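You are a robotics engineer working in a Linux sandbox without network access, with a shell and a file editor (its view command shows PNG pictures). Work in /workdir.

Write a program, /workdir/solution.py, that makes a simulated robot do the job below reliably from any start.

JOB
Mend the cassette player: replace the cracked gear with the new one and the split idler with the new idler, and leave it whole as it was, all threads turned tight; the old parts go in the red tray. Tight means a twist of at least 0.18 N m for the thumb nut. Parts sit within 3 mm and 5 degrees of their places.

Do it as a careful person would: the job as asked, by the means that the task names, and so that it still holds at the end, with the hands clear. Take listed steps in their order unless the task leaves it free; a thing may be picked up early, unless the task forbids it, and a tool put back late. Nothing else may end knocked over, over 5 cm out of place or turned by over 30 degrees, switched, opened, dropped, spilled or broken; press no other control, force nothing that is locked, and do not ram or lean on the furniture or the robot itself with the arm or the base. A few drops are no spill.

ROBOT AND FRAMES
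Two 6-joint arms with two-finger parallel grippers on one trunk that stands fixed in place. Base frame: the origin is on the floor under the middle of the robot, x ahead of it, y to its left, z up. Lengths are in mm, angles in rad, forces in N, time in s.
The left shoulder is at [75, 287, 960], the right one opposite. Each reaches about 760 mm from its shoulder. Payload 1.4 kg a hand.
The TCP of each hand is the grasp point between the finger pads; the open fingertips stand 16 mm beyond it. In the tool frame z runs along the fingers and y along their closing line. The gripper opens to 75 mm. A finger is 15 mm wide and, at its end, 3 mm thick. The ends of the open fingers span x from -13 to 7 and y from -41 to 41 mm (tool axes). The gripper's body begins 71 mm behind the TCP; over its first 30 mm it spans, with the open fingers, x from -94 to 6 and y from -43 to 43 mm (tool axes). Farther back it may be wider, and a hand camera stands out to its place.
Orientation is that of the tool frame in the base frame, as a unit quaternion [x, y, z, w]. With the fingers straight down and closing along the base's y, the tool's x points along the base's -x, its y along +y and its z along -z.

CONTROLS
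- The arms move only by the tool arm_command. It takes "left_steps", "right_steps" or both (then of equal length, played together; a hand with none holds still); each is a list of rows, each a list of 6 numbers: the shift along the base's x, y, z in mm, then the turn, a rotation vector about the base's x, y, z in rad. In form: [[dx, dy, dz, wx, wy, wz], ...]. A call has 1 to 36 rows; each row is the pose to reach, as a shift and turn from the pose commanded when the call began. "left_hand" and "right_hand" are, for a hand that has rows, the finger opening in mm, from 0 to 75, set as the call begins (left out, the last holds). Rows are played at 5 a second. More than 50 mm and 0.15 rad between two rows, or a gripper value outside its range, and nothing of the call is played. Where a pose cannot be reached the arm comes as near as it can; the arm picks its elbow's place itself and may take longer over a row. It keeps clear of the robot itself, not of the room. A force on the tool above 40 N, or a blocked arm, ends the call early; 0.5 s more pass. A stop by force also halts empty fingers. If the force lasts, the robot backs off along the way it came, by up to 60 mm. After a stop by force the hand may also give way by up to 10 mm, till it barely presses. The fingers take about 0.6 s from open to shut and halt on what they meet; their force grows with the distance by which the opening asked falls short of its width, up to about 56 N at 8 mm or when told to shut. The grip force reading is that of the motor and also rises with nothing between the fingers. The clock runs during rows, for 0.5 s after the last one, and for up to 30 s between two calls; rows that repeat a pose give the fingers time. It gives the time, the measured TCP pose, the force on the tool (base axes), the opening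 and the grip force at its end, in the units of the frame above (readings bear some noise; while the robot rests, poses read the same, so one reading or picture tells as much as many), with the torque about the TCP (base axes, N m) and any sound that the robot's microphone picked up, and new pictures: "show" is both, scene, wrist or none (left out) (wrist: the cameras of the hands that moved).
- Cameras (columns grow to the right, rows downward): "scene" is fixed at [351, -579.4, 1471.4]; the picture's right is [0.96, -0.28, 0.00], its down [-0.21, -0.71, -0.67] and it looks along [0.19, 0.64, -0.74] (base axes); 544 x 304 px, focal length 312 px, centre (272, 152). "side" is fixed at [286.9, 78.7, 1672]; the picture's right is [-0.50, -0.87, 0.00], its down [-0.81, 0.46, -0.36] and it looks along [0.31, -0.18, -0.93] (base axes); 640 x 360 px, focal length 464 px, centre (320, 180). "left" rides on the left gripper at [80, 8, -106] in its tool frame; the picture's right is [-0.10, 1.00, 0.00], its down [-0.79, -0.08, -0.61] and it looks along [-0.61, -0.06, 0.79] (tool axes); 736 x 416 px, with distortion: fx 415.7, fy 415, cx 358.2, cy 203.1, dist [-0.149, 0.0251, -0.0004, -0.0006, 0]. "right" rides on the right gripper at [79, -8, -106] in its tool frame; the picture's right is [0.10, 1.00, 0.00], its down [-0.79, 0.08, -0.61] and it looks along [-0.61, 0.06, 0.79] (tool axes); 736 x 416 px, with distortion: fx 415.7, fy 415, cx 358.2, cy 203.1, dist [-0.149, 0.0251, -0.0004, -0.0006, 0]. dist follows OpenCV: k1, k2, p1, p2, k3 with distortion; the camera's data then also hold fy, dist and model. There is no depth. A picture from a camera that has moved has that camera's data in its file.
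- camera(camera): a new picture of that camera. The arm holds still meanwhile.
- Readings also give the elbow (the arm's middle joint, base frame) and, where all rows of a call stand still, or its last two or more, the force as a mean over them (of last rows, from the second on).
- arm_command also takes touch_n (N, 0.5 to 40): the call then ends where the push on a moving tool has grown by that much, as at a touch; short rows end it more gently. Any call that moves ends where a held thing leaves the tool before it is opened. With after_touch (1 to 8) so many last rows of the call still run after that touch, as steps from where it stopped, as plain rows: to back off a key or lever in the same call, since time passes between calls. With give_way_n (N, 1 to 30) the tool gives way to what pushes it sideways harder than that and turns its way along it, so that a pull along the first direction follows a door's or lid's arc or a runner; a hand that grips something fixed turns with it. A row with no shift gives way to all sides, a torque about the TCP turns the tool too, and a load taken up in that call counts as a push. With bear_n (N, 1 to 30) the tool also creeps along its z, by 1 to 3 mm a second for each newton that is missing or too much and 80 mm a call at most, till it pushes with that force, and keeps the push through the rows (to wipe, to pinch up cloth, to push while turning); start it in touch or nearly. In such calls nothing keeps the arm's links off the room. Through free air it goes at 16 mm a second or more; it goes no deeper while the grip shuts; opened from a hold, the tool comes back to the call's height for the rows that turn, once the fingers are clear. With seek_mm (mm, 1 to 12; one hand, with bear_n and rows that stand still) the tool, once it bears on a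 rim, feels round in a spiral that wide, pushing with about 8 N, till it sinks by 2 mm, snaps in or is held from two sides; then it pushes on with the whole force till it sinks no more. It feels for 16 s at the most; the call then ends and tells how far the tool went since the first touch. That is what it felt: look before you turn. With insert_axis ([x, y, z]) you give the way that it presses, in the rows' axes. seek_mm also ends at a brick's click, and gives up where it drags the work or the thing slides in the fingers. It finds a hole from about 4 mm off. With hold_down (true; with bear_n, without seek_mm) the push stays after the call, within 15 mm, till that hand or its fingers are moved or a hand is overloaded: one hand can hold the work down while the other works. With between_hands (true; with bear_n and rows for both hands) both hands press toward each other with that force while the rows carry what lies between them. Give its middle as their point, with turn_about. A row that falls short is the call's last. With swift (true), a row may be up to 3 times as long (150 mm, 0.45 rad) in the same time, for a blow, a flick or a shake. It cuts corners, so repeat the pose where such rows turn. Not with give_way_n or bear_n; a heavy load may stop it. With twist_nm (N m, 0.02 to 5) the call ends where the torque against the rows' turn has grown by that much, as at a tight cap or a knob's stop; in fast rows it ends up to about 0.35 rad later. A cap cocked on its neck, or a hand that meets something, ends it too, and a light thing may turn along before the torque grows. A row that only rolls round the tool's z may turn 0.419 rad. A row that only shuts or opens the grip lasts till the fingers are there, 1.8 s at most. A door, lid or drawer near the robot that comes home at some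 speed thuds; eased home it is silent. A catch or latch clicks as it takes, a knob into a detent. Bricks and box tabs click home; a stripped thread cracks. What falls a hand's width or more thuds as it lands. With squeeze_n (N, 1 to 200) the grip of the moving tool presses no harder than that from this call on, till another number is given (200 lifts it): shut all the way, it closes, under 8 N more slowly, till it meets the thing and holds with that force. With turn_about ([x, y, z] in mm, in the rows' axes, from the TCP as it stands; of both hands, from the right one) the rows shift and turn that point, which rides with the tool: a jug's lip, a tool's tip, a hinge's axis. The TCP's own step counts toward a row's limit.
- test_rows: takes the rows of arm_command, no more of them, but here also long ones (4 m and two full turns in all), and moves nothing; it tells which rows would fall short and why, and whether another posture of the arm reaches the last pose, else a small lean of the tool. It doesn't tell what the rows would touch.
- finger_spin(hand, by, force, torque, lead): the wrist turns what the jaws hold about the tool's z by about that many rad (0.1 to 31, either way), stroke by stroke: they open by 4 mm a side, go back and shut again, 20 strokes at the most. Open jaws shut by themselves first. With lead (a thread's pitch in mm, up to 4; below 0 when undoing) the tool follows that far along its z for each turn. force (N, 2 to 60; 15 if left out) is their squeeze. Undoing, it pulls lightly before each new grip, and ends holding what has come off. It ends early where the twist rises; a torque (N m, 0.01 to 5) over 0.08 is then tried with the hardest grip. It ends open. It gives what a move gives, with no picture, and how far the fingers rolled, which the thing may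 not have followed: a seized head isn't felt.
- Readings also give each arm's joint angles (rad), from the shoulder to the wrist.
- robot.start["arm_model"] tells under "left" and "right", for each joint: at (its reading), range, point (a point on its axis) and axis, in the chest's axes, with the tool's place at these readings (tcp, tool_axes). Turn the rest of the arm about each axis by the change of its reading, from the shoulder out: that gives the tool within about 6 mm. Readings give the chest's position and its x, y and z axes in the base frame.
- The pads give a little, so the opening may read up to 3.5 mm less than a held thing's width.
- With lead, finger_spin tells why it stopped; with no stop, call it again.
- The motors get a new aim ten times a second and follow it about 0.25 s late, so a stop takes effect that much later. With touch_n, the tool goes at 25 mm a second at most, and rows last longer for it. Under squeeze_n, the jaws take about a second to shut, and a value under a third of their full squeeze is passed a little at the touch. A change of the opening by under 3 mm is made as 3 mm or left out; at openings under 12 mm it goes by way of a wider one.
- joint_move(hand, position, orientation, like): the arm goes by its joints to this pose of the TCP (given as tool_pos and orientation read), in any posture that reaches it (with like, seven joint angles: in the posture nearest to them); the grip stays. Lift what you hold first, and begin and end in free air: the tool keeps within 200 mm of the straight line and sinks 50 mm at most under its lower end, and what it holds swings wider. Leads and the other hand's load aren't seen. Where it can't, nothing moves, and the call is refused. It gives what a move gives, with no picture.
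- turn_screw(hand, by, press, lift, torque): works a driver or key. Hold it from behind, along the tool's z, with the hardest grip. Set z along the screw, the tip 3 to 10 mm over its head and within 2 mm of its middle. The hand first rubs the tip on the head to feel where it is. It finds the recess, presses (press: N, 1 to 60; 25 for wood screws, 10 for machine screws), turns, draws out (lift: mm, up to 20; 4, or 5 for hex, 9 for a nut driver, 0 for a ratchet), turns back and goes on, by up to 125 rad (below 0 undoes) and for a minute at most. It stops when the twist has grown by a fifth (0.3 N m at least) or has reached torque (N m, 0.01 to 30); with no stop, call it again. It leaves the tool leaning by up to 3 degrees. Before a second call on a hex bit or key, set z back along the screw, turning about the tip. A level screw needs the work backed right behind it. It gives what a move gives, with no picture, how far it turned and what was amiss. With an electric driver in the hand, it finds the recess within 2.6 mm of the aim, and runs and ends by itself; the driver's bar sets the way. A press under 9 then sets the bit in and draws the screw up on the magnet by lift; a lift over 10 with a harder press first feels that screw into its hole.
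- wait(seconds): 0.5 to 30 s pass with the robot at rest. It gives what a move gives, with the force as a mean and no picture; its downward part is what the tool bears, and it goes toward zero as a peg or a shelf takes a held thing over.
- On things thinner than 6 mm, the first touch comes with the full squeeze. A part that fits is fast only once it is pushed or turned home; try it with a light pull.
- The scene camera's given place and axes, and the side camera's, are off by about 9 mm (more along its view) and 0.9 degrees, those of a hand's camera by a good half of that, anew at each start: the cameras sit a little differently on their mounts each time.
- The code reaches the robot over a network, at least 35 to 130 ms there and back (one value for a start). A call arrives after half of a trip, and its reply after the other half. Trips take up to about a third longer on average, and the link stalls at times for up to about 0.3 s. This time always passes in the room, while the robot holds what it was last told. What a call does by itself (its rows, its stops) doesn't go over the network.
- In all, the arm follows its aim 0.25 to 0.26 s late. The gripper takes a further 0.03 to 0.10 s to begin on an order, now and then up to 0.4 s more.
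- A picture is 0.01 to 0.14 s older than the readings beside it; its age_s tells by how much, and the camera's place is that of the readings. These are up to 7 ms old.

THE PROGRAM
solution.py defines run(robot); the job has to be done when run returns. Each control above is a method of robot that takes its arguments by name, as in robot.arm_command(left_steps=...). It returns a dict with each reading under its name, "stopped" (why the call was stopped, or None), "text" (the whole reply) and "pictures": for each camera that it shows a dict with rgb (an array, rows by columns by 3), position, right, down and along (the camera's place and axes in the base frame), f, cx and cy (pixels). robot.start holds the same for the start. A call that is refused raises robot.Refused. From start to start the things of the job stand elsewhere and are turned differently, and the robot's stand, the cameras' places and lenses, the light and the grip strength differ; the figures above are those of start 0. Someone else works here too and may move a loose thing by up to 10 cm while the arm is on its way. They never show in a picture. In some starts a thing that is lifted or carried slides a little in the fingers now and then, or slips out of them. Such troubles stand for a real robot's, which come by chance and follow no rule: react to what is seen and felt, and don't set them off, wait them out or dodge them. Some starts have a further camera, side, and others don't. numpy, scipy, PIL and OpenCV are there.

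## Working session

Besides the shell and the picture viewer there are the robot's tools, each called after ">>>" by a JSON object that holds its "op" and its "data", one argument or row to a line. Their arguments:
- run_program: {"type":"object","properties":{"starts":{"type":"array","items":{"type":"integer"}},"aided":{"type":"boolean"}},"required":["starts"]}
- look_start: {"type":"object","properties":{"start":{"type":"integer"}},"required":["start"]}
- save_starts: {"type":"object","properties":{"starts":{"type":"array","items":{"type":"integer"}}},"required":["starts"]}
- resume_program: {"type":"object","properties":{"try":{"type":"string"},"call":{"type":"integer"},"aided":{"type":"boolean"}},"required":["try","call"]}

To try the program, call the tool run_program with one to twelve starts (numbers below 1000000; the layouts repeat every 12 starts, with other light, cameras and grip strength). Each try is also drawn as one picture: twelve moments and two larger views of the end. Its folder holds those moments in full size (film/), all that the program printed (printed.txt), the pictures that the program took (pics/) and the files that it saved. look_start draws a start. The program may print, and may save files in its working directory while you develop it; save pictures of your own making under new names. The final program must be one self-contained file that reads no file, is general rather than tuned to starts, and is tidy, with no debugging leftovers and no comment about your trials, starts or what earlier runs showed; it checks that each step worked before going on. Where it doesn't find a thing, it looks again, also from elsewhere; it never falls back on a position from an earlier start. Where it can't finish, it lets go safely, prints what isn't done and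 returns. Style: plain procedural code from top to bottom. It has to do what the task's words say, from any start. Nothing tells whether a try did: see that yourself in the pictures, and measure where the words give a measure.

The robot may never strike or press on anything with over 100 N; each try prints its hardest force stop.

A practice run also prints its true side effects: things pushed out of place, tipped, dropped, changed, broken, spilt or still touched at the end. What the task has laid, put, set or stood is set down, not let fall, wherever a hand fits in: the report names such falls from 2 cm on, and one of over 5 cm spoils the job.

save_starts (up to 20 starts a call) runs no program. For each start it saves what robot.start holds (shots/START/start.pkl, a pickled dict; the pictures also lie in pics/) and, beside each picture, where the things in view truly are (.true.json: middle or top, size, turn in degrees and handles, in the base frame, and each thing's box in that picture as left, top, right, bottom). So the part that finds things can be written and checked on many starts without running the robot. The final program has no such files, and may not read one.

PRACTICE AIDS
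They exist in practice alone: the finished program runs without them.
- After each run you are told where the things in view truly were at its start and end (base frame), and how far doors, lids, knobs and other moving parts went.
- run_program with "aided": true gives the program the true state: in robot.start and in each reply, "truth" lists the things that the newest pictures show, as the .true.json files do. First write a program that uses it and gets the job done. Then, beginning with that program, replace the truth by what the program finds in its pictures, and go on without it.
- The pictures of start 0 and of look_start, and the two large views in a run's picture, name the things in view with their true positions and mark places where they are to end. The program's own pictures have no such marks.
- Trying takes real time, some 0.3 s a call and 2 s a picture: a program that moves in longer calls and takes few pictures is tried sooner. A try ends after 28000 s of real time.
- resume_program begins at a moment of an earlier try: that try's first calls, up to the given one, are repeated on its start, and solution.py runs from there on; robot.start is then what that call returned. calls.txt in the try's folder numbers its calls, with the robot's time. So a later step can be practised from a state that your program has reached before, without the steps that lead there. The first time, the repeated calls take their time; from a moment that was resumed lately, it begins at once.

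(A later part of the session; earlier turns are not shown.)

```bash
cd /workdir && cat src2/c.py
```

```text
# ---------------------------------------------------------------- taking, laying down and fitting parts

def holding(part, pitch):
    """Pose of the tool that grips the part, in the part's frame."""
    return down([-part.along, 0, part.grip + 5.4 * np.sin(pitch)], 0, pitch) @ frame([0, 0, -16])


def obstacles(arm, part):
    """Rows of x, y, top and radius of what the hand has to keep off."""
    job, player = arm.job, arm.player
    groups = [(put(player, [[*p.seat[:2, 3], p.pin]]), 6 if p.threaded else 2) for p in job.nuts + job.old + [job.reel]]
    groups += [(put(player, [[-39, 46.8, 50]]), 14), (box_rim(player, BODY, 30), 2)]
    groups += [(box_rim(t.pose, t.box - 3 * np.sign(t.box), t.height), 4) for t in job.trays.values()]
    groups += [(spine(p, pose_of(arm, p)), p.size / 2) for p in other_parts(job, part)]
    groups += [(at_height(job.clutter, TABLE + 80), 3)]
    return np.vstack([at_height(points, radius) for points, radius in groups])


def crowding(T, opening, around):
    """Above zero where the hand at pose T, taken as a set of balls, comes within 10 mm of an obstacle."""
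    finger = [[4, 1.5, 15, 2], [-4, 1.5, 15, 2], [-12, 2, 5, 2], [4, 2.5, 5, 3], [-20, 2, -4, 3], [3, 4, -4, 4],
              [-30, 3, -15, 4], [0, 6, -20, 6], [-16, 5, -20, 6], [-46, 6, -28, 6], [-2, 12, -40, 10]]
    finger += [[-64, 9, -42, 8]] + [[x, y, -60, 11] for x in range(-84, 0, 20) for y in (6, 22)]
    finger = np.add(finger, [0, opening / 2, 0, 0])
    balls = np.vstack([finger, finger * [1, -1, 1, 1], [[85, 0, -100, 25], [-70, 0, -96, 25]]])
    points = put(T, balls[:, :3])[:, None]
    beside = np.linalg.norm(points[..., :2] - around[:, :2], axis=2) - around[:, 3]
    room = np.maximum(beside, points[..., 2] - around[:, 2] + 2) - balls[:, 3:]
    return max(0, 10 - room.min()) ** 2 / 8


def strain(arm, T):
    """How awkward it is for the arm to be at T and over it."""
    cost = 0
    for pose in (T, high(T)):
        q, miss = solve(arm, pose)
        cost += 3 * miss + 20 * max(0, .75 - q[2]) + 30 * max(0, abs(q[3]) - 1.4)
        cost += 60 * max(0, abs(q[5]) - 1.8) + .15 * q[5] ** 2
    return cost


def spins(arm, part, place, hold, around, flip=0, turns=np.arange(-1.8, 1.81, .15)):
    """Cost and angle for each way to turn the hold about the part at place, best first; the bar has only two."""
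    if part.along:
        ways = [(0, 0), (flip, np.pi)]
    else:
        ways = [(0, bearing(arm, place) - heading(place @ hold) + np.pi + turn) for turn in turns]
    poses = [spun(place, angle) @ hold for _, angle in ways]
    return sorted((extra + strain(arm, T) + crowding(T, part.size + 12, around), angle)
                  for (extra, angle), T in zip(ways, poses))


def choose_hold(arm, part, goal, pitches):
    """The hold that suits both the part's place and its goal; the bar is kept the same way round if it can be."""
    around, options = obstacles(arm, part), []
    for pitch in pitches:
        for cost, angle in spins(arm, part, pose_of(arm, part), holding(part, pitch), around)[:2 if part.along else 1]:
            hold = frame(turn=[0, 0, angle]) @ holding(part, pitch)
            options.append((cost + spins(arm, part, goal, hold, around, 4)[0][0] + 10 * pitch, hold))
    DEV.hold(arm, part, *min(options, key=lambda option: option[0]))  # dev
    return min(options, key=lambda option: option[0])[1]


def grip(arm, part, squeeze):
    fingers(arm, 0, squeeze_n=squeeze)
    if abs(width(arm) - part.size + 1) > 3:
        log('bad grip', part.name, where(arm))  # dev
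        raise Surprise('part')


def let_go(arm, part):
    relax(arm)
    arm.part = None
    fingers(arm, part.size + (17 if part.threaded else 12))


def lift_off(arm, part):
    climb = 12 + (part.pin - part.seat[2, 3] - part.up) * part.fitted
    part.place = tool_pose(arm) @ arm.held
    arm.part, part.fitted, part.up, part.wrong = part, False, 0.0, []
    glide(arm, raised(tool_pose(arm), climb), 4)
    rise(arm)


def take(arm, part, goal, pitches):
    """Pick a part up, from its pin or from where it lies, with a hold that also suits the goal."""
    use(arm)
    hold = choose_hold(arm, part, goal, pitches)
    travel(arm, high(pose_of(arm, part) @ hold), part.size + 14)
    for hover in (40, 20):
        glide(arm, raised(pose_of(arm, part) @ hold, hover), 15)
        if part.fitted:
            see_part(look(arm), part, pose_of(arm, part), FLAT, [6])
        else:
            part.place = see_part(snap(arm), part, part.place, LYING)
    place = pose_of(arm, part)
    settle(arm, raised(place @ hold, 14), 1.3)
    on_table = place[2, 3] < TABLE + 14
    if on_table:
        felt = touch_down(arm, raised(place @ hold, -part.grip), 10)
        floor = put(tool_pose(arm), FINGER[1:3] * [1, 0, 1])[:, 2].min() + FLEX
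        log('   floor', felt, '%.1f %.1f' % (floor - place[2, 3], floor - TABLE), lead(arm)[:3])  # dev
        if not felt or floor > place[2, 3] + 7:
            raise Surprise('part')
        place = raised(place, floor - place[2, 3])
        relax(arm, -3)
    if not on_table or part.grip > 3:
        settle(arm, place @ hold, 1.3)
    grip(arm, part, 25)
    view = look(arm) if part.fitted else snap(arm)
    arm.held = inv(tool_pose(arm)) @ see_part(view, part, pose_of(arm, part) if part.fitted else place, FLAT)
    log('   held', arm.held[:3, 3], where(arm))  # dev
    lift_off(arm, part)


def carry_over(arm, place, **choice):
    """Bring the held part high over place; gives place turned the way the part will come down."""
    hold = inv(arm.held)
    place = spun(place, spins(arm, arm.part, place, hold, obstacles(arm, arm.part), 4, **choice)[0][1])
    travel(arm, high(place @ hold))
    return place


def lay(arm, place, in_tray=False):
    """Set the held part down, by feel."""
    job, part = arm.job, arm.part
    place = carry_over(arm, place)
    view = snap(arm)
    see_held(arm, view)
    if in_tray and not red_under(past_load(arm, view), part, place):
        raise Surprise('tray')
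    T = place @ inv(arm.held)
    glide(arm, raised(T, 14), 15)
    settle(arm, raised(T, 10), 2.5)
    felt = touch_down(arm, T, 12)
    here = tool_pose(arm) @ arm.held
    log('lay', part.name, felt, gap(place, here)[:3], lead(arm)[:3], here[:3, 3])  # dev
    if not felt or here[2, 3] > place[2, 3] + 7:
        job.clutter = np.vstack([job.clutter, spine(part, place)[:, :2]])
        raise Surprise('tray' if in_tray else 'way')
    part.place = level(here, here[2, 3])
    let_go(arm, part)
    rise(arm)


def thread_on(arm, depth, **choice):
    """Bring the held part down over its pin until it has slid on by depth.

    Where it catches, it is wiggled in light touch toward where the pin is seen, and then ever wider about that place.
    """
    part = arm.part
    seat = inv(arm.player) @ carry_over(arm, arm.player @ part.seat, **choice)
    mouth = raised(seat, part.pin - seat[2, 3])
    holes = [[-65, 0, 0], [65, 0, 0]] if part.along else [[0, 0, 0]]

    def aim(above, aside=(0, 0)):
        return arm.player @ frame([*aside, above]) @ mouth @ inv(arm.held)

    def offset():  # dev
        return (put(inv(arm.player) @ tool_pose(arm) @ arm.held, holes) - put(mouth, holes)).ravel()  # dev
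    for above, pace in ((22, 12), (8, 6)):
        glide(arm, aim(above), pace)
        see_held(arm, look(arm))
    settle(arm, aim(4), .6, 6, put(arm.held, holes))
    log('   hover', offset(), lead(arm)[:3], 'held', arm.held[:3, 3])  # dev
    aside = (0, 0)
    if DEV.miss: aside = DEV.miss; settle(arm, aim(4, aside), .6, 6, put(arm.held, holes))  # dev
    for attempt in range(24):
        if not touch_down(arm, aim(0, aside), depth):
            log('   on', offset(), lead(arm)[:3])  # dev
            return
        see_held(arm, look(arm))
        log('   CAUGHT', attempt, offset(), aside, lead(arm)[:3])  # dev
        if tool_pose(arm)[2, 3] > aim(-depth)[2, 3]:
            aside = .55 * np.sqrt(max(0, attempt - 2)) * np.array([np.cos(2.4 * attempt), np.sin(2.4 * attempt)])
            wiggle(arm, aim(0, aside))
    raise Trouble(f'the {part.name} would not go on')


def wiggle(arm, T):
    """Ease the push and move sideways toward T in small circles, which shake off the friction."""
    move = gap(tool_pose(arm), T)
    move[2] = -2.5 - lead(arm)[2]
    angles = np.linspace(0, 4 * np.pi, 12)
    circles = np.c_[np.cos(angles), np.sin(angles), np.zeros((12, 4))] * np.linspace(3.5, 0, 12)[:, None]
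    play(arm, move + circles)


def fit_on(arm):
    """Slide the held part home on its pin and look that it sits."""
    part = arm.part
    thread_on(arm, 6)
    touch_down(arm, raised(tool_pose(arm), -(inv(arm.player @ part.seat) @ tool_pose(arm) @ arm.held)[2, 3]), 6)
    log('   seated', (inv(arm.player @ part.seat) @ tool_pose(arm) @ arm.held)[:3, 3], lead(arm)[:3])  # dev
    part.fitted = True
    let_go(arm, part)
    part.place = arm.player @ part.seat
    glide(arm, raised(tool_pose(arm), 28), 6)
    if not sits(arm, part):
        raise Surprise('part')
    rise(arm)


# ---------------------------------------------------------------- thumb nuts

def on_nut(arm, nut, turn):
    """Tool pose that grips a nut on its stud, turned so against the arm's direction."""
    T = arm.player @ raised(nut.seat, nut.up)
    return frame(T[:3, 3], [0, 0, bearing(arm, T) + turn]) @ holding(nut, 0)


def stroke(arm, nut):
    """Least and greatest turn of the hand on a nut; both to one side if the arm would be stretched in between."""
    least = next((turn for turn in (0, .6, .9) if solve(arm, on_nut(arm, nut, turn))[0][2] > .66), 1.2)
    log('stroke', least)  # dev
    return (least, 2.05) if least else (-1.5, 1.5)


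def swing(arm, nut, to, lift=0.0, **options):
    """Turn the hand about the nut's axis, to that angle against the arm's direction."""
    T, tool = pose_of(arm, nut), tool_pose(arm)
    by = to - ((heading(tool) - bearing(arm, T)) % (2 * np.pi) - np.pi)
    shares = np.linspace(0, 1, int(abs(by) / .125) + 2)
    return sweep(arm, [frame(T[:3, 3] + [0, 0, lift * s], [0, 0, by * s]) @ frame(-T[:3, 3]) @ tool for s in shares],
                 **options)


def reach_nut(arm, nut, turn):
    use(arm)
    travel(arm, high(on_nut(arm, nut, turn)), nut.size + 17)
    glide(arm, raised(on_nut(arm, nut, turn), 30), 15)
    look(arm)
    settle(arm, raised(on_nut(arm, nut, turn), 13), 2)


def grip_nut(arm, nut, turn):
    """Grip a nut on its stud; with all force if it is nearly down, which is what this gives."""
    nut.place = pose_of(arm, nut)
    if not sits(arm, nut):
        raise Surprise('part')
    settle(arm, on_nut(arm, nut, turn), 1.3)
    low = nut.up < LOW
    grip(arm, nut, FULL if low else 28)
    return low


def unscrew(arm, nut):
    """Undo a nut with a light pull until it comes along, and lift it off."""
    least, most = stroke(arm, nut)
    reach_nut(arm, nut, least)
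    for _ in np.arange(0, 75, most - least):
        grip_nut(arm, nut, least)
        start = tool_pose(arm)
        arm.held = inv(start) @ pose_of(arm, nut)
        swing(arm, nut, most, 8)
        if tool_pose(arm)[2, 3] - start[2, 3] > 2.5:
            play(arm, straight([0, 0, 6, 0, 0, 0], 2))
        log('   undo rise %.1f' % (tool_pose(arm)[2, 3] - start[2, 3]), where(arm), DEV.nut(arm, nut))  # dev
        if tool_pose(arm)[2, 3] - start[2, 3] > 6:
            lift_off(arm, nut)
            return
        let_go(arm, nut)
        swing(arm, nut, least)
    raise Trouble(f'the {nut.name} would not come off')


def start_thread(arm):
    """Set the held nut on its stud and give it a first turn under a light push."""
    nut = arm.part
    least, most = stroke(arm, nut)
    thread_on(arm, 2.5, turns=[most])
    touch_down(arm, tool_pose(arm), 6)
    log('   nut on', (inv(arm.player @ nut.seat) @ tool_pose(arm) @ arm.held)[:3, 3], lead(arm)[:3])  # dev
    nut.fitted, nut.up = True, THREAD
    swing(arm, nut, least)
    let_go(arm, nut)
    rise(arm)


def do_up(arm, nut):
    """Run a nut down until it has twice withstood the tightening twist; False if it doesn't go down."""
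    least, most = stroke(arm, nut)
    reach_nut(arm, nut, most)
    stops = 0
    for turned in np.arange(0, 84, most - least):
        low = grip_nut(arm, nut, most)
        reply = swing(arm, nut, least, -4 if nut.up > THREAD - 1 else -.5, twist_nm=TIGHT if low else .16)
        log('   do up', turned, 'up %.1f' % nut.up, bool(reply['stopped']), where(arm), DEV.nut(arm, nut))  # dev
        stops = stops + 1 if low and reply['stopped'] else 0
        let_go(arm, nut)
        if stops == 2 or nut.up > THREAD + 2 - .1 * turned:
            break
        swing(arm, nut, most)
    rise(arm)
    return stops == 2


# ---------------------------------------------------------------- the steps of the job

def shift_player(job, target):
    """Slide the closed player to target, holding it by its bridge bar."""
    def hold(yaw, pitch):
        return down([-33, 0, 50], yaw, pitch) @ frame([0, 0, -16])

    def cost(arm, yaw, pitch):
        poses = [blend(job.player, target, share) @ hold(yaw, pitch) for share in (0, .5, 1)]
        return sum(reach_cost(arm, raised(T, up)) for T in poses for up in (0, 50)) + 8 * abs(pitch)

    if apart(job.player, target) < 15:
        return
    ways = [(arm, yaw, pitch) for arm in job.arms for yaw in (0, np.pi) for pitch in np.arange(-.1, .45, .1)]
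    arm, yaw, pitch = min(ways, key=lambda way: cost(*way))
    log('shift', arm.side, yaw, pitch, cost(arm, yaw, pitch), gap(job.player, target) * DEG)  # dev
    use(arm)
    travel(arm, high(arm.player @ hold(yaw, pitch)), 40)
    for hover, pace, lower in ((38, 15, 28), (8, 8, 0)):
        glide(arm, raised(arm.player @ hold(yaw, pitch), hover), pace)
        look(arm)
        settle(arm, raised(arm.player @ hold(yaw, pitch), lower), 1.5)
    grip(arm, job.bar, 45)
    held = inv(tool_pose(arm)) @ arm.player
    play(arm, straight([0, 0, 24, 0, 0, 0], 6))
    for step in range(14):
        view = snap(arm)
        arm.player = tool_pose(arm) @ held
        see_player(arm, view)
        job.player, held = level(arm.player), inv(tool_pose(arm)) @ arm.player
        log('  drag', gap(arm.player, target) * DEG, 'lead', lead(arm) * DEG)  # dev
        if apart(job.player, target) < 8 + step:
            break
        move = gap(job.player, target)
        share = 1 / max(1, np.linalg.norm(move[:2]) / (45 - .8 * min(35, np.linalg.norm(lead(arm)[:2]))),
                        abs(move[5]) / .25)
        sweep(arm, [blend(job.player, target, s) @ inv(job.player) @ tool_pose(arm) for s in np.linspace(0, share, 9)])
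    relax(arm)
    fingers(arm, 40)
    rise(arm)
    look(arm)
    place_player(job, arm.player)


def arm_for(job, part, other):
    """The arm that holds the part, or else the one that best reaches both its seat and that other pose."""
    seat = job.player @ part.seat
    able = [arm for arm in job.arms if arm.part is part]
    able = able or [arm for arm in job.arms if distance(arm, seat) < (480 if part.threaded else 520)]
    return min(able or [nearest_arm(job, seat)], key=lambda arm: max(distance(arm, seat), distance(arm, other)))


def fetch(arm, part, goal, upright=False):
    """Get the part into this hand; if it is too far off, the other hand first lays it within reach."""
    job, pitches = arm.job, np.arange(0, .65, .1)
    if arm.part is part:
        return
    helper = nearest_arm(job, pose_of(arm, part))
    if distance(arm, pose_of(arm, part)) > (490 if upright else 545) and (helper is not arm or upright):
        spot = free_spot(job, part, [helper, arm])
        take(helper, part, spot, pitches)
        lay(helper, spot)
    take(arm, part, goal, [0] if upright else pitches)


def prepare(job, _):
    """Calibrate both arms and find everything."""
    job.player = None
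    views = survey(job.right) + survey(job.left)
    job.start = job.player
    map_table(job, views)
    tray = job.trays['blue'].pose
    for part in job.new:
        part.place = pick_out(job, views[-4:], part, tray[:3, 3])
        if part.place is None:
            part.place = search(job, part, tray)


def park(job, part):
    """Take a part off the player and lay it on the table."""
    if all(nut.fitted and nut.up < LOW for nut in job.nuts):
        shift_player(job, work_place(job))
    arm = arm_for(job, part, job.player @ part.seat if part.fitted else part.place)
    spot = free_spot(job, part, [arm])
    if part.threaded and part.fitted:
        unscrew(arm, part)
    elif part.fitted or arm.part or support(job, part.place) > TABLE + 4:
        fetch(arm, part, spot)
    if arm.part:
        lay(arm, spot)


def scrap(job, part):
    """Lay an old part in the red tray."""
    tray = job.trays['red']
    arm = next((arm for arm in job.arms if arm.part is part), nearest_arm(job, tray.pose))
    spot = free_spot(job, part, [arm], tray)
    fetch(arm, part, spot)
    lay(arm, spot, in_tray=True)


def mount(job, part):
    """Put a part in its place in the player, and tighten it if it is a nut."""
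    seat = job.player @ part.seat
    arm = arm_for(job, part, seat if part.fitted else part.place)
    if not part.fitted:
        fetch(arm, part, seat, upright=part.threaded)
        if part.threaded:
            start_thread(arm)
        else:
            fit_on(arm)
    if part.threaded and not do_up(arm, part):
        unscrew(arm, part)
        raise Surprise('way')


def check_scrap(job, part):
    """Look that an old part lies in the red tray, and lay it there again if it doesn't."""
    view = look_at(nearest_arm(job, part.place), part.place[:3, 3], 0, -.1, 240)
    part.place = see_part(view, part, part.place, LYING)
    rgb, seen, _ = top_view(view, part.place[:3, 3], (part.size / 2 + 15,) * 2, 2.0)
    tray = job.trays['red']
    log('check', part.name, coloured(rgb, 'red')[seen].sum() / seen.sum(), box_distance(tray.pose, tray.box, part.place[:2, 3]))  # dev
    if coloured(rgb, 'red')[seen].sum() < .3 * seen.sum() or box_distance(tray.pose, tray.box, part.place[:2, 3]) > 0:
        job.trays['red'] = find_tray(job, 'red')
        scrap(job, part)
        raise Surprise('way')


def put_back(job, _):
    """Slide the player back to where it stood, if that place is still free."""
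    if apart(job.player, job.start) > 30 and elbow_room(job, box_rim(job.start, BODY)).min() > -5:
        shift_player(job, job.start)


def free_hand(arm):
    """Stop pushing, let go of anything but a loose part, and go straight up."""
    if arm.part and (arm.part.fitted or width(arm) < arm.part.size - 6):
        arm.part.place, arm.part = tool_pose(arm) @ arm.held, None
    relax(arm)
    if arm.shut and not arm.part and width(arm) > 3:
        fingers(arm, min(75, width(arm) + 14))
    rise(arm)


def recover(job, part, what):
    """After a surprise, free the hand and find again what was not as expected."""
    arm = job.busy
    log('SURPRISE', what, where(arm) if arm.player is not None else '', DEV.truth(part))  # dev
    free_hand(arm)
    if job.start is None:
        return
    if what == 'tray':
        job.trays['red'] = find_tray(job, 'red', arm)
    elif what == 'player' or part is None:
        place_player(job, find_player(arm)[0])
    elif not arm.part:
        last, seat = pose_of(arm, part), job.player @ part.seat
        taken = any(p.fitted and np.allclose(p.seat, part.seat) for p in other_parts(job, part))
        if not taken and np.linalg.norm(last[:2, 3] - seat[:2, 3]) < 30:
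            part.place = last
            look_at(nearest_arm(job, seat), seat[:3, 3], 0, 0, 190)
            if sits(job.busy, part):
                return
        part.fitted = False
        part.place = search(job, part, last)


def persist(job, step, part):
    """Do a step, and after each surprise recover and do it again."""
    what = None
    for _ in range(10):
        try:
            if what:
                recover(job, part, what)
            return step(job, part)
        except Surprise as surprise:
            what = surprise.args[0]
    raise Trouble(f'the {what} was again and again not as expected')


def withdraw(job):
    """Set down whatever is still held and take both hands away."""
    for _ in range(3):
        try:
            arm = job.busy
            free_hand(arm)
            if arm.part:
                lay(arm, free_spot(job, arm.part, [arm]))
            for arm in job.arms:
                home(arm)
            return
        except Surprise:
            continue


def new_job(robot):
    job = SimpleNamespace(robot=robot, reply=robot.start, player=None, start=None, trays={})
    DEV.job = job  # dev
    job.left, job.right = job.arms = [new_arm(job, side) for side in ('left', 'right')]
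    job.busy = job.right
    describe_player(job)
    return job


def run(robot):
    job = new_job(robot)
    steps = [('find the things', prepare, None)]
    steps += [(f'take off the {part.name}', park, part) for part in job.nuts + [job.bar, job.reel]]
    for old, new in zip(job.old, job.new):
        steps += [(f'put the {old.name} in the red tray', scrap, old), (f'fit the {new.name}', mount, new)]
    steps += [(f'put back the {part.name}', mount, part) for part in [job.reel, job.bar]]
    steps += [(f'screw the {nut.name} on tight', mount, nut) for nut in job.nuts]
    steps += [(f'check the {part.name} in the red tray', check_scrap, part) for part in job.old]
    steps += [('slide the player back', put_back, None)]
    for index, (_, step, part) in enumerate(steps):
        try:
            persist(job, step, part)
        except Trouble as trouble:
            print(f'Stopped: {trouble}. Not done:', '; '.join(text for text, _, _ in steps[index:]) + '.')
            break
    withdraw(job)
```

```bash
cd /workdir && cat src2/dev.py; cat ed.py; for s in 21 14 16 20 13; do echo "=========== $s"; grep -nE "shift|drag|SURPRISE|SAID|REFUSED|BIG LEAD|=== step (1|15)" runs/030_start$s/log.txt | cut -c1-260 | head -50; done
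```

```text
import pickle, traceback
np.set_printoptions(precision=1, suppress=True, linewidth=190)
DEG = np.array([1, 1, 1, 57.3, 57.3, 57.3])
DEV = SimpleNamespace(job=None, n=0, kept=[], fits=[], dbg=None, room={}, calls=0, step=0, skip=0, quiet=False, miss=None)
def log(*a):
    if DEV.job is None or DEV.quiet:
        return print(*a)
    with open('log.txt', 'a') as f:
        print('%4.0f #%d' % (DEV.job.reply['t'], DEV.n), *a, file=f)
def _draw(label, dbg=None):
    dbg = dbg or DEV.dbg
    if dbg is None or DEV.job is None or DEV.quiet: return
    pic, uv, w = dbg
    DEV.n += 1
    im = (255 * (pic['rgb'][:, :, ::-1] / 255.) ** .7).astype(np.uint8)
    for p, x in zip(uv, w):
        cv2.circle(im, tuple((p + .5).astype(int).tolist()), 1, (0, 255, 0) if x > .4 else (0, 0, 255), -1)
    cv2.putText(im, '%s t=%.0f' % (label, DEV.job.reply['t']), (200, 400), 0, .6, (0, 255, 255), 1)
    cv2.imwrite('d%03d.jpg' % DEV.n, im)
def _best(name):
    fits, DEV.fits = DEV.fits, []
    if not fits: return log('   see', name, 'nothing')
    q, dbg, g = max(fits, key=lambda f: f[0])
    _draw('%s %.2f' % (name, q), dbg)
    log('   see', name, ' '.join('%.2f' % f[0] for f in fits[:12]), g * DEG[:len(g)])
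def _keep(arm, pic):
    job = arm.job
    DEV.kept.append(dict(side=arm.side, n=DEV.n, pic={k: (cv2.imencode('.png', v)[1] if k == 'rgb' else v) for k, v in pic.items()}, tool=tool_pose(arm), mount=arm.mount, width=width(arm), player=arm.player, t=job.reply['t'], truth=job.reply.get('truth'), held=arm.held, part=arm.part and arm.part.name, parts=[(p.name, p.fitted, p.up, p.place) for p in job.parts]))
def _said():
    DEV.calls += 1
    r = DEV.job.reply
    s = ' | '.join(l for l in r['text'].split('\n') if l and not l.startswith(('left_', 'right_', 'chest', 't:', 'left joints', 'right joints')) and 'picture' not in l)
    if s or r['stopped']: log('SAID', s)
def _spot(part, arms, cost, T):
    log('spot', part.name, T[:2, 3], 'yaw %.1f room %.0f cost %.0f' % (heading(T), DEV.room[cost], cost), [int(distance(a, T)) for a in arms])
def _hold(arm, part, cost, hold):
    T = pose_of(arm, part) @ hold
    log('take', part.name, arm.side, 'pitch %.1f cost %.1f d %.0f turn %.1f' % (np.arccos(-hold[2, 2]), cost, distance(arm, T), (heading(T) - bearing(arm, T)) % (2 * np.pi) - np.pi))
def _nut(arm, nut):
    c = [t for t in DEV.job.reply.get('truth') or [] if t['name'] == 'thumb nut']
    if not c: return ''
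    t = min(c, key=lambda t: np.linalg.norm(np.array(t['centre']) - tool_pose(arm)[:3, 3]))
    return 'TRUE %s %s' % (t['centre'][2], t['yaw'])
def _truth(part):
    return [(t['name'], t['centre'], t['yaw'], t['tilt']) for t in DEV.job.reply.get('truth') or [] if part and t['name'].split()[-1] == part.name.split()[-1]]
def _flush():
    log('     steps', *DEV.steps)
    DEV.steps = []
DEV.steps, DEV.flush = [], _flush
DEV.draw, DEV.best, DEV.keep, DEV.said, DEV.spot, DEV.hold, DEV.nut, DEV.truth = _draw, _best, _keep, _said, _spot, _hold, _nut, _truth
def where(arm):
    T = inv(arm.player) @ tool_pose(arm)
    r = arm.job.reply
    return 'tip %s ax %s yaw %.0f q2 %.2f q5 %.2f w %.1f F %s Mz %s lead %s' % (put(T, [0, 0, 16]), np.degrees(T[:2, 2]), np.degrees(np.arctan2(-T[1, 0], -T[0, 0])), joints(arm)[2], joints(arm)[5], width(arm), r[arm.side + '_contact_force'], r[arm.side + '_ft_torque'][2], lead(arm) * DEG)

_persist, _new_job, _run = persist, new_job, run
def persist(job, step, part):
    k = DEV.step
    DEV.step += 1
    if k < DEV.skip: return
    log('=== step', k, step.__name__, part and part.name, 'call', DEV.calls)
    robot, job.robot = job.robot, None
    pickle.dump((job, k, DEV.calls, DEV.n), open('ck%d.pkl' % k, 'wb'))
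    job.robot = robot
    try:
        return _persist(job, step, part)
    except Trouble as t:
        log('TROUBLE', t)
        raise
def new_job(robot):
    if robot.start['t'] < 1:
        return _new_job(robot)
    job, DEV.skip, DEV.calls, DEV.n = pickle.load(open(open('/workdir/resume.txt').read().strip(), 'rb'))
    job.robot, job.reply, DEV.job = robot, robot.start, job
    fresh = SimpleNamespace()
    describe_player(fresh)
    job.deck = fresh.deck
    for p, q in zip(job.parts, fresh.parts):
        p.__dict__.update({k: v for k, v in q.__dict__.items() if k not in ('up', 'fitted', 'place', 'wrong')})
    return job
def run(robot):
    import time
    t0 = time.process_time()
    try:
        _run(robot)
    finally:
        log('END cpu %.0f calls %d pics %d' % (time.process_time() - t0, DEV.calls, len(DEV.kept)))
        pickle.dump(DEV.kept, open('kept.pkl', 'wb'))
def sub(f,a,b,n=1):
    f='/workdir/src2/'+f
    s=open(f).read(); assert s.count(a)>=1,(f,a); assert n==0 or s.count(a)==n,(f,a,s.count(a)); open(f,'w').write(s.replace(a,b))
def fun(f,name,new):
    import re
    f='/workdir/src2/'+f
    s=open(f).read()
    m=re.search(r'^def %s\(.*?(?=\n\n\n|\Z)'%name,s,re.S|re.M); assert m,name
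    open(f,'w').write(s[:m.start()]+new.strip('\n')+('\n' if m.end()==len(s) else '')+s[m.end():])
=========== 21
51:  77 #41 === step 1 park outer thumb nut call 46
52:  77 #41 shift right 3.141592653589793 0.4 8.787650059095 [ 20.  -10.    0.    0.    0.   17.2]
56:  98 #44   drag [ 21.  -11.5   0.4  -0.6  -0.3  17.2] lead [-0.8  0.3 20.9  0.4 -0.3  0.1]
58: 101 #45   drag [11.7  0.4  0.3 -0.4 -0.2  6.1] lead [ 5.8  2.4 19.9  1.7 -2.   2.2]
60: 104 #46   drag [-6.6  1.3 -1.2 -0.6 -0.  -0.5] lead [-0.2  3.9 18.3  2.1 -0.8  1.7]
61: 108 #46 SAID right hand out of reach, approached as far as the arm can: row 4 (row 4: joint 4 at its end (1 is at the shoulder); short by 10.0 mm and 0.0 rad)
65: 115 #47 BIG LEAD [ 8.7  0.1 17.2 -1.6  1.6  0.3]
70: 124 #50 REFUSED row 4 steps farther than a row can; nothing moved
71: 124 #50 SURPRISE way tip [66.5 -5.6 69.9] ax [ 0.3 -1.2] yaw 13 q2 0.63 q5 1.38 w 23.8 F [2.3, -0.1, 0.9] Mz 0.03 lead [13.   0.6 11.8 -1.2  0.6  0.5] [('thumb nut', [528.0, -82.0, 808.0], -88.0, 0), ('thumb nut', [533.0, -212.0, 808.0], -88.0, 0)]
72: 131 #50 BIG LEAD [ 7.6  1.4 15.8 -2.4 -1.6  0.8]
78: 138 #52 BIG LEAD [ 6.7  2.6 12.6 -0.  -2.3  1.1]
79: 139 #52 SAID right hand out of reach, approached as far as the arm can: row 2 (row 2: joint 4 at its end (1 is at the shoulder); short by 12.0 mm and 0.052 rad)
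81: 141 #53 SAID right hand out of reach, approached as far as the arm can: row 1 (row 1: joint 4 at its end (1 is at the shoulder); short by 8.0 mm and 0.0 rad)
82: 142 #53 SAID right hand out of reach, approached as far as the arm can: row 1 (row 1: joint 4 at its end (1 is at the shoulder); short by 6.0 mm and 0.017 rad)
83: 143 #53 SAID right hand out of reach, approached as far as the arm can: row 1 (row 1: joint 4 at its end (1 is at the shoulder); short by 6.0 mm and 0.017 rad)
84: 144 #53 SAID right hand out of reach, approached as far as the arm can: row 1 (row 1: joint 4 at its end (1 is at the shoulder); short by 4.0 mm and 0.035 rad)
85: 144 #53 SAID right hand out of reach, approached as far as the arm can: row 1 (row 1: joint 4 at its end (1 is at the shoulder); short by 5.0 mm and 0.052 rad)
86: 145 #53 SAID right hand out of reach, approached as far as the arm can: row 1 (row 1: joint 4 at its end (1 is at the shoulder); short by 4.0 mm and 0.035 rad)
90: 147 #55 SAID right hand out of reach, approached as far as the arm can: row 1 (row 1: joint 4 at its end (1 is at the shoulder); short by 7.0 mm and 0.017 rad)
91: 148 #55 SAID right hand out of reach, approached as far as the arm can: row 1 (row 1: joint 4 at its end (1 is at the shoulder); short by 4.0 mm and 0.017 rad)
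92: 149 #55 SAID right hand out of reach, approached as far as the arm can: row 1 (row 1: joint 4 at its end (1 is at the shoulder); short by 5.0 mm and 0.017 rad)
93: 151 #55 SAID right hand out of reach, approached as far as the arm can: row 1 (row 1: joint 4 at its end (1 is at the shoulder); short by 3.0 mm and 0.017 rad)
95: 161 #55 BIG LEAD [  6.4 -19.5  29.8  -5.3  -3.7  -1.2]
97: 166 #56 SAID stops so far: 1 | stopped in row 1 (right hand): the arm was blocked; the commanded pose is now the measured one
98: 166 #56 SURPRISE way tip [315.4 -53.8  87.7] ax [3.5 2.2] yaw 137 q2 0.92 q5 -1.12 w 23.8 F [9.7, -0.8, 2.2] Mz -0.13 lead [0. 0. 0. 0. 0. 0.] [('thumb nut', [542.0, -333.0, 831.0], -108.0, 1), ('thumb nut', [502.0, -457.0, 832.0], -120.0, 1)]
99: 167 #56 SAID stops so far: 1
100: 168 #56 SAID stops so far: 1
102: 169 #56 SAID stops so far: 1
103: 169 #56 BIG LEAD [-1.2 -3.4 21.3 -0.8 -0.1 -0.2]
104: 170 #56 SAID stops so far: 1
106: 172 #57 SAID stops so far: 1
107: 173 #57 SAID stops so far: 1
108: 174 #57 SAID stops so far: 2, the hardest at 43 N | stopped in row 3 (right hand): the force on the tool passed its limit at 43 N (the readings are from after the stop); the commanded pose is now the measured one
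109: 174 #57 SURPRISE way tip [315.7 -56.6  85.1] ax [0.6 2.4] yaw 137 q2 0.92 q5 -1.14 w 23.8 F [10.1, -2.5, 3.2] Mz -0.13 lead [0. 0. 0. 0. 0. 0.] [('thumb nut', [542.0, -334.0, 831.0], -109.0, 1), ('thumb nut', [499.0, -457.0, 832.0], -120.0, 1)]
110: 175 #57 SAID stops so far: 2, the hardest at 43 N
111: 176 #57 SAID stops so far: 2, the hardest at 43 N
113: 177 #57 SAID stops so far: 2, the hardest at 43 N
114: 177 #57 BIG LEAD [ 0.6 -5.2 23.  -1.4 -1.2 -2. ]
115: 178 #57 SAID stops so far: 2, the hardest at 43 N
117: 179 #58 SAID stops so far: 2, the hardest at 43 N
118: 181 #58 SAID stops so far: 2, the hardest at 43 N
119: 182 #58 SAID stops so far: 3, the hardest at 43 N | stopped in row 3 (right hand): the force on the tool passed its limit at 41 N (the readings are from after the stop); the commanded pose is now the measured one
120: 182 #58 SURPRISE way tip [312.5 -64.4  77.6] ax [0.  0.4] yaw 128 q2 0.87 q5 -0.99 w 24.1 F [3.5, -1.0, -7.3] Mz -0.08 lead [0. 0. 0. 0. 0. 0.] [('thumb nut', [542.0, -336.0, 831.0], -113.0, 1), ('thumb nut', [491.0, -456.0, 832.0], -127.0, 1)]
121: 183 #58 SAID stops so far: 3, the hardest at 43 N
122: 184 #58 SAID stops so far: 3, the hardest at 43 N
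124: 186 #58 SAID stops so far: 3, the hardest at 43 N
125: 189 #58 SAID stops so far: 3, the hardest at 43 N
126: 189 #58 BIG LEAD [  9.8 -11.1  32.   -0.9  -6.7  -3.3]
127: 190 #58 SAID stops so far: 3, the hardest at 43 N
129: 191 #59 SAID stops so far: 3, the hardest at 43 N
=========== 14
54:  76 #44 === step 1 park outer thumb nut call 46
55:  76 #44 shift right 3.141592653589793 0.0 0.008024800648988738 [-30. -30.   0.   0.   0.  -0.]
59:  98 #47   drag [-27.2 -28.9  -0.6  -0.1  -0.3  -0.1] lead [ 1.   1.7 23.2  0.7 -0.6 -0.2]
61: 101 #48   drag [ -5.  -14.3  -0.8  -0.1  -0.4  -1.3] lead [ -4.2 -12.   21.6  -2.1   0.2  -1.6]
63: 104 #49   drag [-0.7 -7.4 -0.7  0.1 -0.4 -0.6] lead [ -4.8 -19.5  21.3  -2.8   0.5  -2.3]
330:1033 #175 === step 10 mount bridge bar call 627
350:1081 #184 === step 11 mount outer thumb nut call 667
437:1395 #226 SAID stopped in row 21 (right hand): the torque grew by the amount asked; the commanded pose is now the measured one
442:1406 #228 SAID stopped in row 3 (right hand): the torque grew by the amount asked; the commanded pose is now the measured one
444:1409 #228 === step 12 mount inner thumb nut call 845
511:1680 #260 SAID stopped in row 22 (right hand): the torque grew by the amount asked; the commanded pose is now the measured one
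516:1692 #262 SAID stopped in row 3 (right hand): the torque grew by the amount asked; the commanded pose is now the measured one
518:1694 #262 === step 13 check_scrap cracked gear call 991
521:1699 #263 === step 14 check_scrap split idler call 993
524:1701 #264 === step 15 put_back None call 995
525:1701 #264 shift right 3.141592653589793 0.0 0.008575644239097456 [27.4 19.6  0.   0.   0.  -0.8]
529:1718 #267   drag [29.6 20.3 -0.2  0.1 -0.8 -1.2] lead [ 1.4  3.3 20.7  0.9 -0.8 -0.6]
531:1722 #268   drag [24.6 16.5 -5.3  1.9 -4.7  0.1] lead [22.2 16.5 19.1  3.7 -5.6 -0.8]
532:1724 #268 SAID stops so far: 1, the hardest at 40 N | stopped in row 8 (right hand): the force on the tool passed its limit at 40 N (the readings are from after the stop); the commanded pose is now the measured one
533:1724 #268 SURPRISE way tip [-48.4  56.5  60.1] ax [-1.8  6.8] yaw 177 q2 0.56 q5 -1.23 w 21.4 F [4.4, 4.3, -5.0] Mz -0.12 lead [0. 0. 0. 0. 0. 0.] []
534:1725 #268 SAID stops so far: 2, the hardest at 40 N | stopped in row 1 (right hand): the force on the tool passed its limit at 40 N (the readings are from after the stop); the commanded pose is now the measured one
535:1725 #268 SURPRISE way tip [-47.3  53.6  47.2] ax [-1.3  5.5] yaw 177 q2 0.54 q5 -1.22 w 21.4 F [3.3, 3.6, 1.1] Mz 0.28 lead [0. 0. 0. 0. 0. 0.] []
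536:1726 #268 SAID stops so far: 2, the hardest at 40 N
537:1727 #268 SAID stops so far: 2, the hardest at 40 N
538:1728 #268 SAID right hand out of reach, approached as far as the arm can: row 4 (row 4: the arm can't take that pose from this posture; short by 7.0 mm and 0.0 rad) | stops so far: 3, the hardest at 40 N | stopped in row 4 (right hand): the force on the to
539:1728 #268 SURPRISE way tip [-52.1  68.5  67.5] ax [-2.3  9.9] yaw 177 q2 0.52 q5 -1.22 w 35.2 F [-3.7, -3.9, -0.1] Mz 0.01 lead [0. 0. 0. 0. 0. 0.] []
540:1729 #268 SAID stops so far: 3, the hardest at 40 N
541:1730 #268 SAID stops so far: 4, the hardest at 40 N | stopped in row 2 (right hand): the force on the tool passed its limit at 40 N (the readings are from after the stop); the commanded pose is now the measured one
542:1730 #268 SURPRISE way tip [-51.1  65.4  65.6] ax [-1.8  9.4] yaw 177 q2 0.55 q5 -1.22 w 35.2 F [4.7, 2.7, 0.7] Mz -0.01 lead [0. 0. 0. 0. 0. 0.] []
543:1731 #268 SAID stops so far: 4, the hardest at 40 N
544:1733 #268 SAID stops so far: 5, the hardest at 40 N | stopped in row 4 (right hand): the force on the tool passed its limit at 40 N (the readings are from after the stop); the commanded pose is now the measured one
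545:1733 #268 SURPRISE way tip [-50.7  64.9  63.5] ax [-1.1  9.3] yaw 177 q2 0.54 q5 -1.21 w 35.2 F [-5.6, -4.7, -5.9] Mz 0.0 lead [0. 0. 0. 0. 0. 0.] []
546:1733 #268 SAID stops so far: 5, the hardest at 40 N
547:1735 #268 SAID stops so far: 6, the hardest at 40 N | stopped in row 3 (right hand): the force on the tool passed its limit at 40 N (the readings are from after the stop); the commanded pose is now the measured one
548:1735 #268 SURPRISE way tip [-58.   79.4  85.5] ax [-2.1 14.1] yaw 177 q2 0.55 q5 -1.22 w 35.4 F [-0.5, 0.6, -2.4] Mz -0.09 lead [0. 0. 0. 0. 0. 0.] []
549:1736 #268 SAID stops so far: 6, the hardest at 40 N
550:1737 #268 SAID right hand out of reach, approached as far as the arm can: row 3 (row 3: the arm can't take that pose from this posture; short by 8.0 mm and 0.0 rad) | stops so far: 7, the hardest at 40 N | stopped in row 3 (right hand): the force on the to
551:1737 #268 SURPRISE way tip [-54.3  74.6  85. ] ax [-1.2 12.7] yaw 177 q2 0.52 q5 -1.21 w 35.2 F [10.7, 9.3, 1.5] Mz -0.01 lead [0. 0. 0. 0. 0. 0.] []
552:1738 #268 SAID stops so far: 7, the hardest at 40 N
553:1739 #268 SAID right hand out of reach, approached as far as the arm can: row 3 (row 3: the arm can't take that pose from this posture; short by 10.0 mm and 0.0 rad) | stops so far: 8, the hardest at 40 N | stopped in row 3 (right hand): the force on the t
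554:1739 #268 SURPRISE way tip [-54.   76.3  81.7] ax [-1.2 12.9] yaw 177 q2 0.52 q5 -1.21 w 35.2 F [-0.5, 0.5, -2.1] Mz 0.0 lead [0. 0. 0. 0. 0. 0.] []
555:1739 #268 SAID stops so far: 8, the hardest at 40 N
556:1740 #268 SAID right hand out of reach, approached as far as the arm can: row 3 (row 3: the arm can't take that pose from this posture; short by 8.0 mm and 0.0 rad) | stops so far: 9, the hardest at 40 N | stopped in row 3 (right hand): the force on the to
557:1740 #268 SURPRISE way tip [-50.4  68.4  71.4] ax [-0.2 10.9] yaw 177 q2 0.55 q5 -1.21 w 35.2 F [3.5, 3.0, -1.1] Mz 0.0 lead [0. 0. 0. 0. 0. 0.] []
558:1741 #268 SAID stops so far: 9, the hardest at 40 N
559:1742 #268 SAID stops so far: 10, the hardest at 40 N | stopped in row 3 (right hand): the force on the tool passed its limit at 40 N (the readings are from after the stop); the commanded pose is now the measured one
561:1743 #268 SAID stops so far: 10, the hardest at 40 N
562:1744 #268 SAID right hand out of reach, approached as far as the arm can: row 3 (row 3: the arm can't take that pose from this posture; short by 4.0 mm and 0.0 rad) | stops so far: 11, the hardest at 40 N | stopped in row 3 (right hand): the force on the t
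563:1745 #268 SAID stops so far: 11, the hardest at 40 N
564:1746 #268 SAID stops so far: 12, the hardest at 40 N | stopped in row 3 (right hand): the force on the tool passed its limit at 40 N (the readings are from after the stop); the commanded pose is now the measured one
=========== 16
51:  75 #41 === step 1 park outer thumb nut call 46
52:  75 #41 shift right 3.141592653589793 0.0 0.20586896205731217 [-30.   0.   0.   0.   0.  -0.]
56:  96 #44   drag [-27.8   0.6  -1.7  -0.1  -0.1  -0.2] lead [ 1.8 -0.  20.8  0.  -1.  -0.1]
58: 100 #45   drag [-25.   -2.3  -4.2  -0.2   2.1  -0.8] lead [-20.   -1.8  17.2  -1.2   2.7  -0.8]
60: 103 #46   drag [ 3.8 -0.9 -2.5 -0.2  0.8  0. ] lead [-17.6  -2.7  18.9  -1.4   2.4  -0.6]
319: 968 #168 === step 10 mount bridge bar call 598
339:1014 #177 === step 11 mount outer thumb nut call 636
406:1275 #209 SAID stopped in row 21 (right hand): the torque grew by the amount asked; the commanded pose is now the measured one
411:1286 #211 SAID stopped in row 3 (right hand): the torque grew by the amount asked; the commanded pose is now the measured one
413:1289 #211 === step 12 mount inner thumb nut call 788
480:1551 #243 SAID stopped in row 21 (right hand): the torque grew by the amount asked; the commanded pose is now the measured one
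485:1564 #245 SAID stopped in row 3 (right hand): the torque grew by the amount asked; the commanded pose is now the measured one
487:1566 #245 === step 13 check_scrap cracked gear call 937
490:1571 #246 === step 14 check_scrap split idler call 939
493:1573 #247 === step 15 put_back None call 941
494:1573 #247 shift right 3.141592653589793 0.0 0.19913147438069312 [31.8 -0.8  0.   0.   0.   0.1]
498:1589 #250   drag [32.4  1.8 -0.8 -0.6 -0.5  0.1] lead [ 1.9  1.2 21.3  0.1 -0.3 -1. ]
500:1592 #251   drag [28.2  2.5 -6.1 -0.7 -4.6  0.4] lead [25.   3.5 17.6  1.2 -6.1 -0.7]
502:1595 #252   drag [18.3  1.  -8.5 -0.7 -6.6  0.6] lead [37.   4.3 16.1  1.6 -8.7 -0.6]
503:1598 #252 SAID stops so far: 1, the hardest at 40 N | stopped in row 8 (right hand): the force on the tool passed its limit at 40 N (the readings are from after the stop); the commanded pose is now the measured one
504:1598 #252 SURPRISE way tip [-61.8  66.9  63.8] ax [-3.7  9.8] yaw 179 q2 0.41 q5 -0.99 w 21.3 F [-19.5, -10.0, 0.9] Mz 0.16 lead [0. 0. 0. 0. 0. 0.] []
505:1599 #252 SAID stops so far: 1, the hardest at 40 N
506:1600 #252 SAID stops so far: 1, the hardest at 40 N
507:1601 #252 SAID right hand out of reach, approached as far as the arm can: row 3 (row 3: the arm can't take that pose from this posture; short by 10.0 mm and 0.0 rad) | stops so far: 1, the hardest at 40 N
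508:1603 #252 SAID stops so far: 1, the hardest at 40 N
509:1603 #252 BIG LEAD [  4.6   2.6 -15.6   0.4  -1.8  -0.6]
510:1604 #252 SAID stops so far: 1, the hardest at 40 N
512:1606 #253 SAID stops so far: 1, the hardest at 40 N
513:1607 #253 SAID stops so far: 1, the hardest at 40 N
514:1610 #253 SAID stops so far: 1, the hardest at 40 N
515:1610 #253 BIG LEAD [  3.1   0.5 -17.4  -0.4  -0.4  -0.2]
=========== 20
55:  72 #45 === step 1 park outer thumb nut call 46
56:  72 #45 shift left 0 0.1 0.9377009851218246 [-140.  -20.    0.    0.    0.   -0.]
60:  92 #48   drag [-139.4  -20.6   -1.4    0.2   -0.2   -0.1] lead [ 0.7 -1.1 22.7 -0.8 -1.   0.1]
62:  95 #49   drag [-113.2  -17.4   -1.8    0.4   -0.1   -1.1] lead [-15.7  -4.7  22.   -0.    1.9  -1. ]
64:  98 #50   drag [-84.  -13.6  -1.4   0.3  -0.2  -0.9] lead [-18.1  -5.4  22.2  -0.3   2.3  -1.2]
66: 101 #51   drag [-53.1  -8.9  -1.7   0.2  -0.1  -0.5] lead [-16.7  -5.4  21.8  -0.7   2.2  -1.2]
68: 104 #52   drag [-20.5  -3.2  -1.4   0.3  -0.4   0.2] lead [-15.1  -5.   21.9  -0.8   1.5  -0.7]
70: 107 #53   drag [ 4.  -0.8 -1.3  0.2 -0.2  0.3] lead [-11.   -5.7  21.9  -1.3   1.2  -0.4]
303: 894 #165 === step 10 mount bridge bar call 572
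323: 941 #174 === step 11 mount outer thumb nut call 615
406:1246 #214 SAID stopped in row 22 (right hand): the torque grew by the amount asked; the commanded pose is now the measured one
411:1256 #216 SAID stopped in row 3 (right hand): the torque grew by the amount asked; the commanded pose is now the measured one
413:1258 #216 === step 12 mount inner thumb nut call 778
480:1517 #248 SAID stopped in row 20 (left hand): the torque grew by the amount asked; the commanded pose is now the measured one
485:1526 #250 SAID stopped in row 3 (left hand): the torque grew by the amount asked; the commanded pose is now the measured one
487:1529 #250 === step 13 check_scrap cracked gear call 926
490:1535 #251 === step 14 check_scrap split idler call 929
493:1536 #252 === step 15 put_back None call 931
494:1536 #252 shift left 0 0.1 0.9430753974309349 [141.4  18.4   0.    0.    0.    0.1]
498:1552 #255   drag [141.8  17.3  -1.2   0.5  -0.2  -0.2] lead [ 2.8 -1.  22.3 -0.2 -0.3 -0.8]
500:1555 #256   drag [117.5   9.8  -2.5   0.8  -1.6  -0.6] lead [19.2 -3.2 21.1 -1.5 -4.  -0.9]
502:1558 #257   drag [100.8   7.7  -4.2   1.5  -2.6  -0.7] lead [30.6 -3.2 19.7 -2.1 -6.6 -0.8]
504:1562 #258   drag [84.   6.3 -4.2  1.8 -2.5 -0.4] lead [34.1 -3.3 19.8 -1.9 -7.  -0.6]
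506:1565 #259   drag [66.7  5.  -4.   1.7 -2.4 -0.4] lead [34.2 -3.2 19.8 -1.8 -7.4 -0.6]
508:1568 #260   drag [50.7  4.7 -4.4  1.6 -2.3 -0.6] lead [35.9 -1.9 19.2 -2.  -7.7 -0.9]
510:1571 #261   drag [33.6  3.9 -4.   1.6 -2.2 -0.3] lead [35.7 -1.1 19.3 -2.  -7.8 -0.8]
512:1574 #262   drag [16.5  4.1 -4.5  1.7 -2.2 -0.3] lead [35.5  1.1 18.7 -1.7 -7.9 -0.8]
513:1577 #262 SAID stops so far: 1, the hardest at 40 N | stopped in row 8 (left hand): the force on the tool passed its limit at 40 N (the readings are from after the stop); the commanded pose is now the measured one
514:1577 #262 SURPRISE way tip [-8.4 28.  50.9] ax [ 6.6 -0.2] yaw 1 q2 0.38 q5 -0.61 w 21.4 F [-10.9, 6.2, -0.4] Mz -0.22 lead [0. 0. 0. 0. 0. 0.] []
515:1578 #262 SAID stops so far: 2, the hardest at 40 N | stopped in row 1 (left hand): the force on the tool passed its limit at 40 N (the readings are from after the stop); the commanded pose is now the measured one
516:1578 #262 SURPRISE way tip [-7.7 27.8 49.3] ax [ 6.5 -0.1] yaw 1 q2 0.39 q5 -0.61 w 21.4 F [-12.6, 6.1, 0.7] Mz -0.14 lead [0. 0. 0. 0. 0. 0.] []
517:1579 #262 SAID stops so far: 2, the hardest at 40 N
518:1580 #262 SAID stops so far: 2, the hardest at 40 N
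519:1581 #262 SAID left hand out of reach, approached as far as the arm can: row 2 (row 2: the arm can't take that pose from this posture; short by 9.0 mm and 0.0 rad) | stops so far: 2, the hardest at 40 N
520:1583 #262 SAID stops so far: 2, the hardest at 40 N
521:1583 #262 BIG LEAD [  1.3   0.4 -18.5  -0.2  -0.1   0.3]
522:1584 #262 SAID stops so far: 2, the hardest at 40 N
524:1586 #263 SAID stops so far: 2, the hardest at 40 N
525:1587 #263 SAID stops so far: 2, the hardest at 40 N
526:1589 #263 SAID stops so far: 2, the hardest at 40 N
527:1589 #263 BIG LEAD [ -0.5  -2.1 -16.8  -0.4  -0.1   0. ]
=========== 13
46:  79 #36 === step 1 park outer thumb nut call 46
47:  79 #36 shift right 3.141592653589793 0.30000000000000004 2.5893262143757125 [-100.    0.    0.    0.    0.   -0.]
51:  99 #39   drag [-98.9  -1.   -1.4  -0.1   0.2  -0.1] lead [-0.1  0.5 22.3 -0.  -0.5 -0.1]
53: 102 #40   drag [-67.7   1.7  -1.2  -0.2  -0.    1.1] lead [-13.9   3.3  22.4  -0.2   1.4   1.1]
55: 106 #41   drag [-30.9   2.7  -0.9  -0.2   0.    0.9] lead [-10.7   5.2  22.6   0.6   0.9   1.3]
57: 109 #42   drag [ 5.3  2.3 -1.  -0.2  0.1  0.1] lead [-5.3  7.5 22.3  1.2  0.2  1.4]
312:1001 #162 === step 10 mount bridge bar call 607
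332:1049 #171 === step 11 mount outer thumb nut call 645
399:1312 #203 SAID stopped in row 21 (right hand): the torque grew by the amount asked; the commanded pose is now the measured one
404:1322 #205 SAID stopped in row 3 (right hand): the torque grew by the amount asked; the commanded pose is now the measured one
406:1326 #205 === step 12 mount inner thumb nut call 789
473:1592 #237 SAID stopped in row 21 (right hand): the torque grew by the amount asked; the commanded pose is now the measured one
478:1601 #239 SAID stopped in row 3 (right hand): the torque grew by the amount asked; the commanded pose is now the measured one
480:1605 #239 === step 13 check_scrap cracked gear call 933
483:1609 #240 === step 14 check_scrap split idler call 935
486:1612 #241 === step 15 put_back None call 937
487:1612 #241 shift right 3.141592653589793 0.30000000000000004 2.499350546812062 [104.4   3.5   0.    0.    0.    0.4]
491:1626 #244   drag [107.2   7.7  -0.5   0.2   0.2  -0.2] lead [ 3.3  3.2 21.6  0.3 -0.5 -0.8]
493:1629 #245   drag [104.   10.3  -0.3   0.3   0.5  -0.1] lead [40.3  8.1 22.   2.6 -8.2 -1.3]
495:1633 #246   drag [97.4 10.5 -0.3  0.4  0.7  0.4] lead [ 50.2  10.   22.2   3.3 -10.4  -1.1]
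497:1636 #247   drag [85.2 10.3 -0.2  0.4  0.7  0.8] lead [ 54.5  11.7  22.2   3.6 -11.7  -0.8]
499:1639 #248   drag [70.2  9.1 -0.1  0.3  0.9  1. ] lead [ 56.1  12.6  22.2   3.7 -11.9  -0.5]
501:1643 #249   drag [52.7  7.1 -0.7  0.4  0.8  0.8] lead [ 55.1  12.6  21.6   4.1 -12.5  -0.5]
503:1646 #250   drag [37.4  5.4 -0.6  0.4  0.8  0.6] lead [ 56.5  13.1  21.6   4.3 -12.7  -0.3]
505:1649 #251   drag [18.5  1.8 -0.9  0.2  0.9  0.6] lead [ 54.4  12.3  21.    4.1 -12.3  -0. ]
506:1649 #251 REFUSED row 7 steps farther than a row can; nothing moved
507:1649 #251 SURPRISE way tip [-30.4  -0.6  51.9] ax [-3.8 -3.9] yaw -180 q2 0.62 q5 -0.19 w 21.3 F [-9.7, -1.5, -1.2] Mz -0.11 lead [ 54.4  12.3  21.    4.1 -12.3  -0. ] []
```

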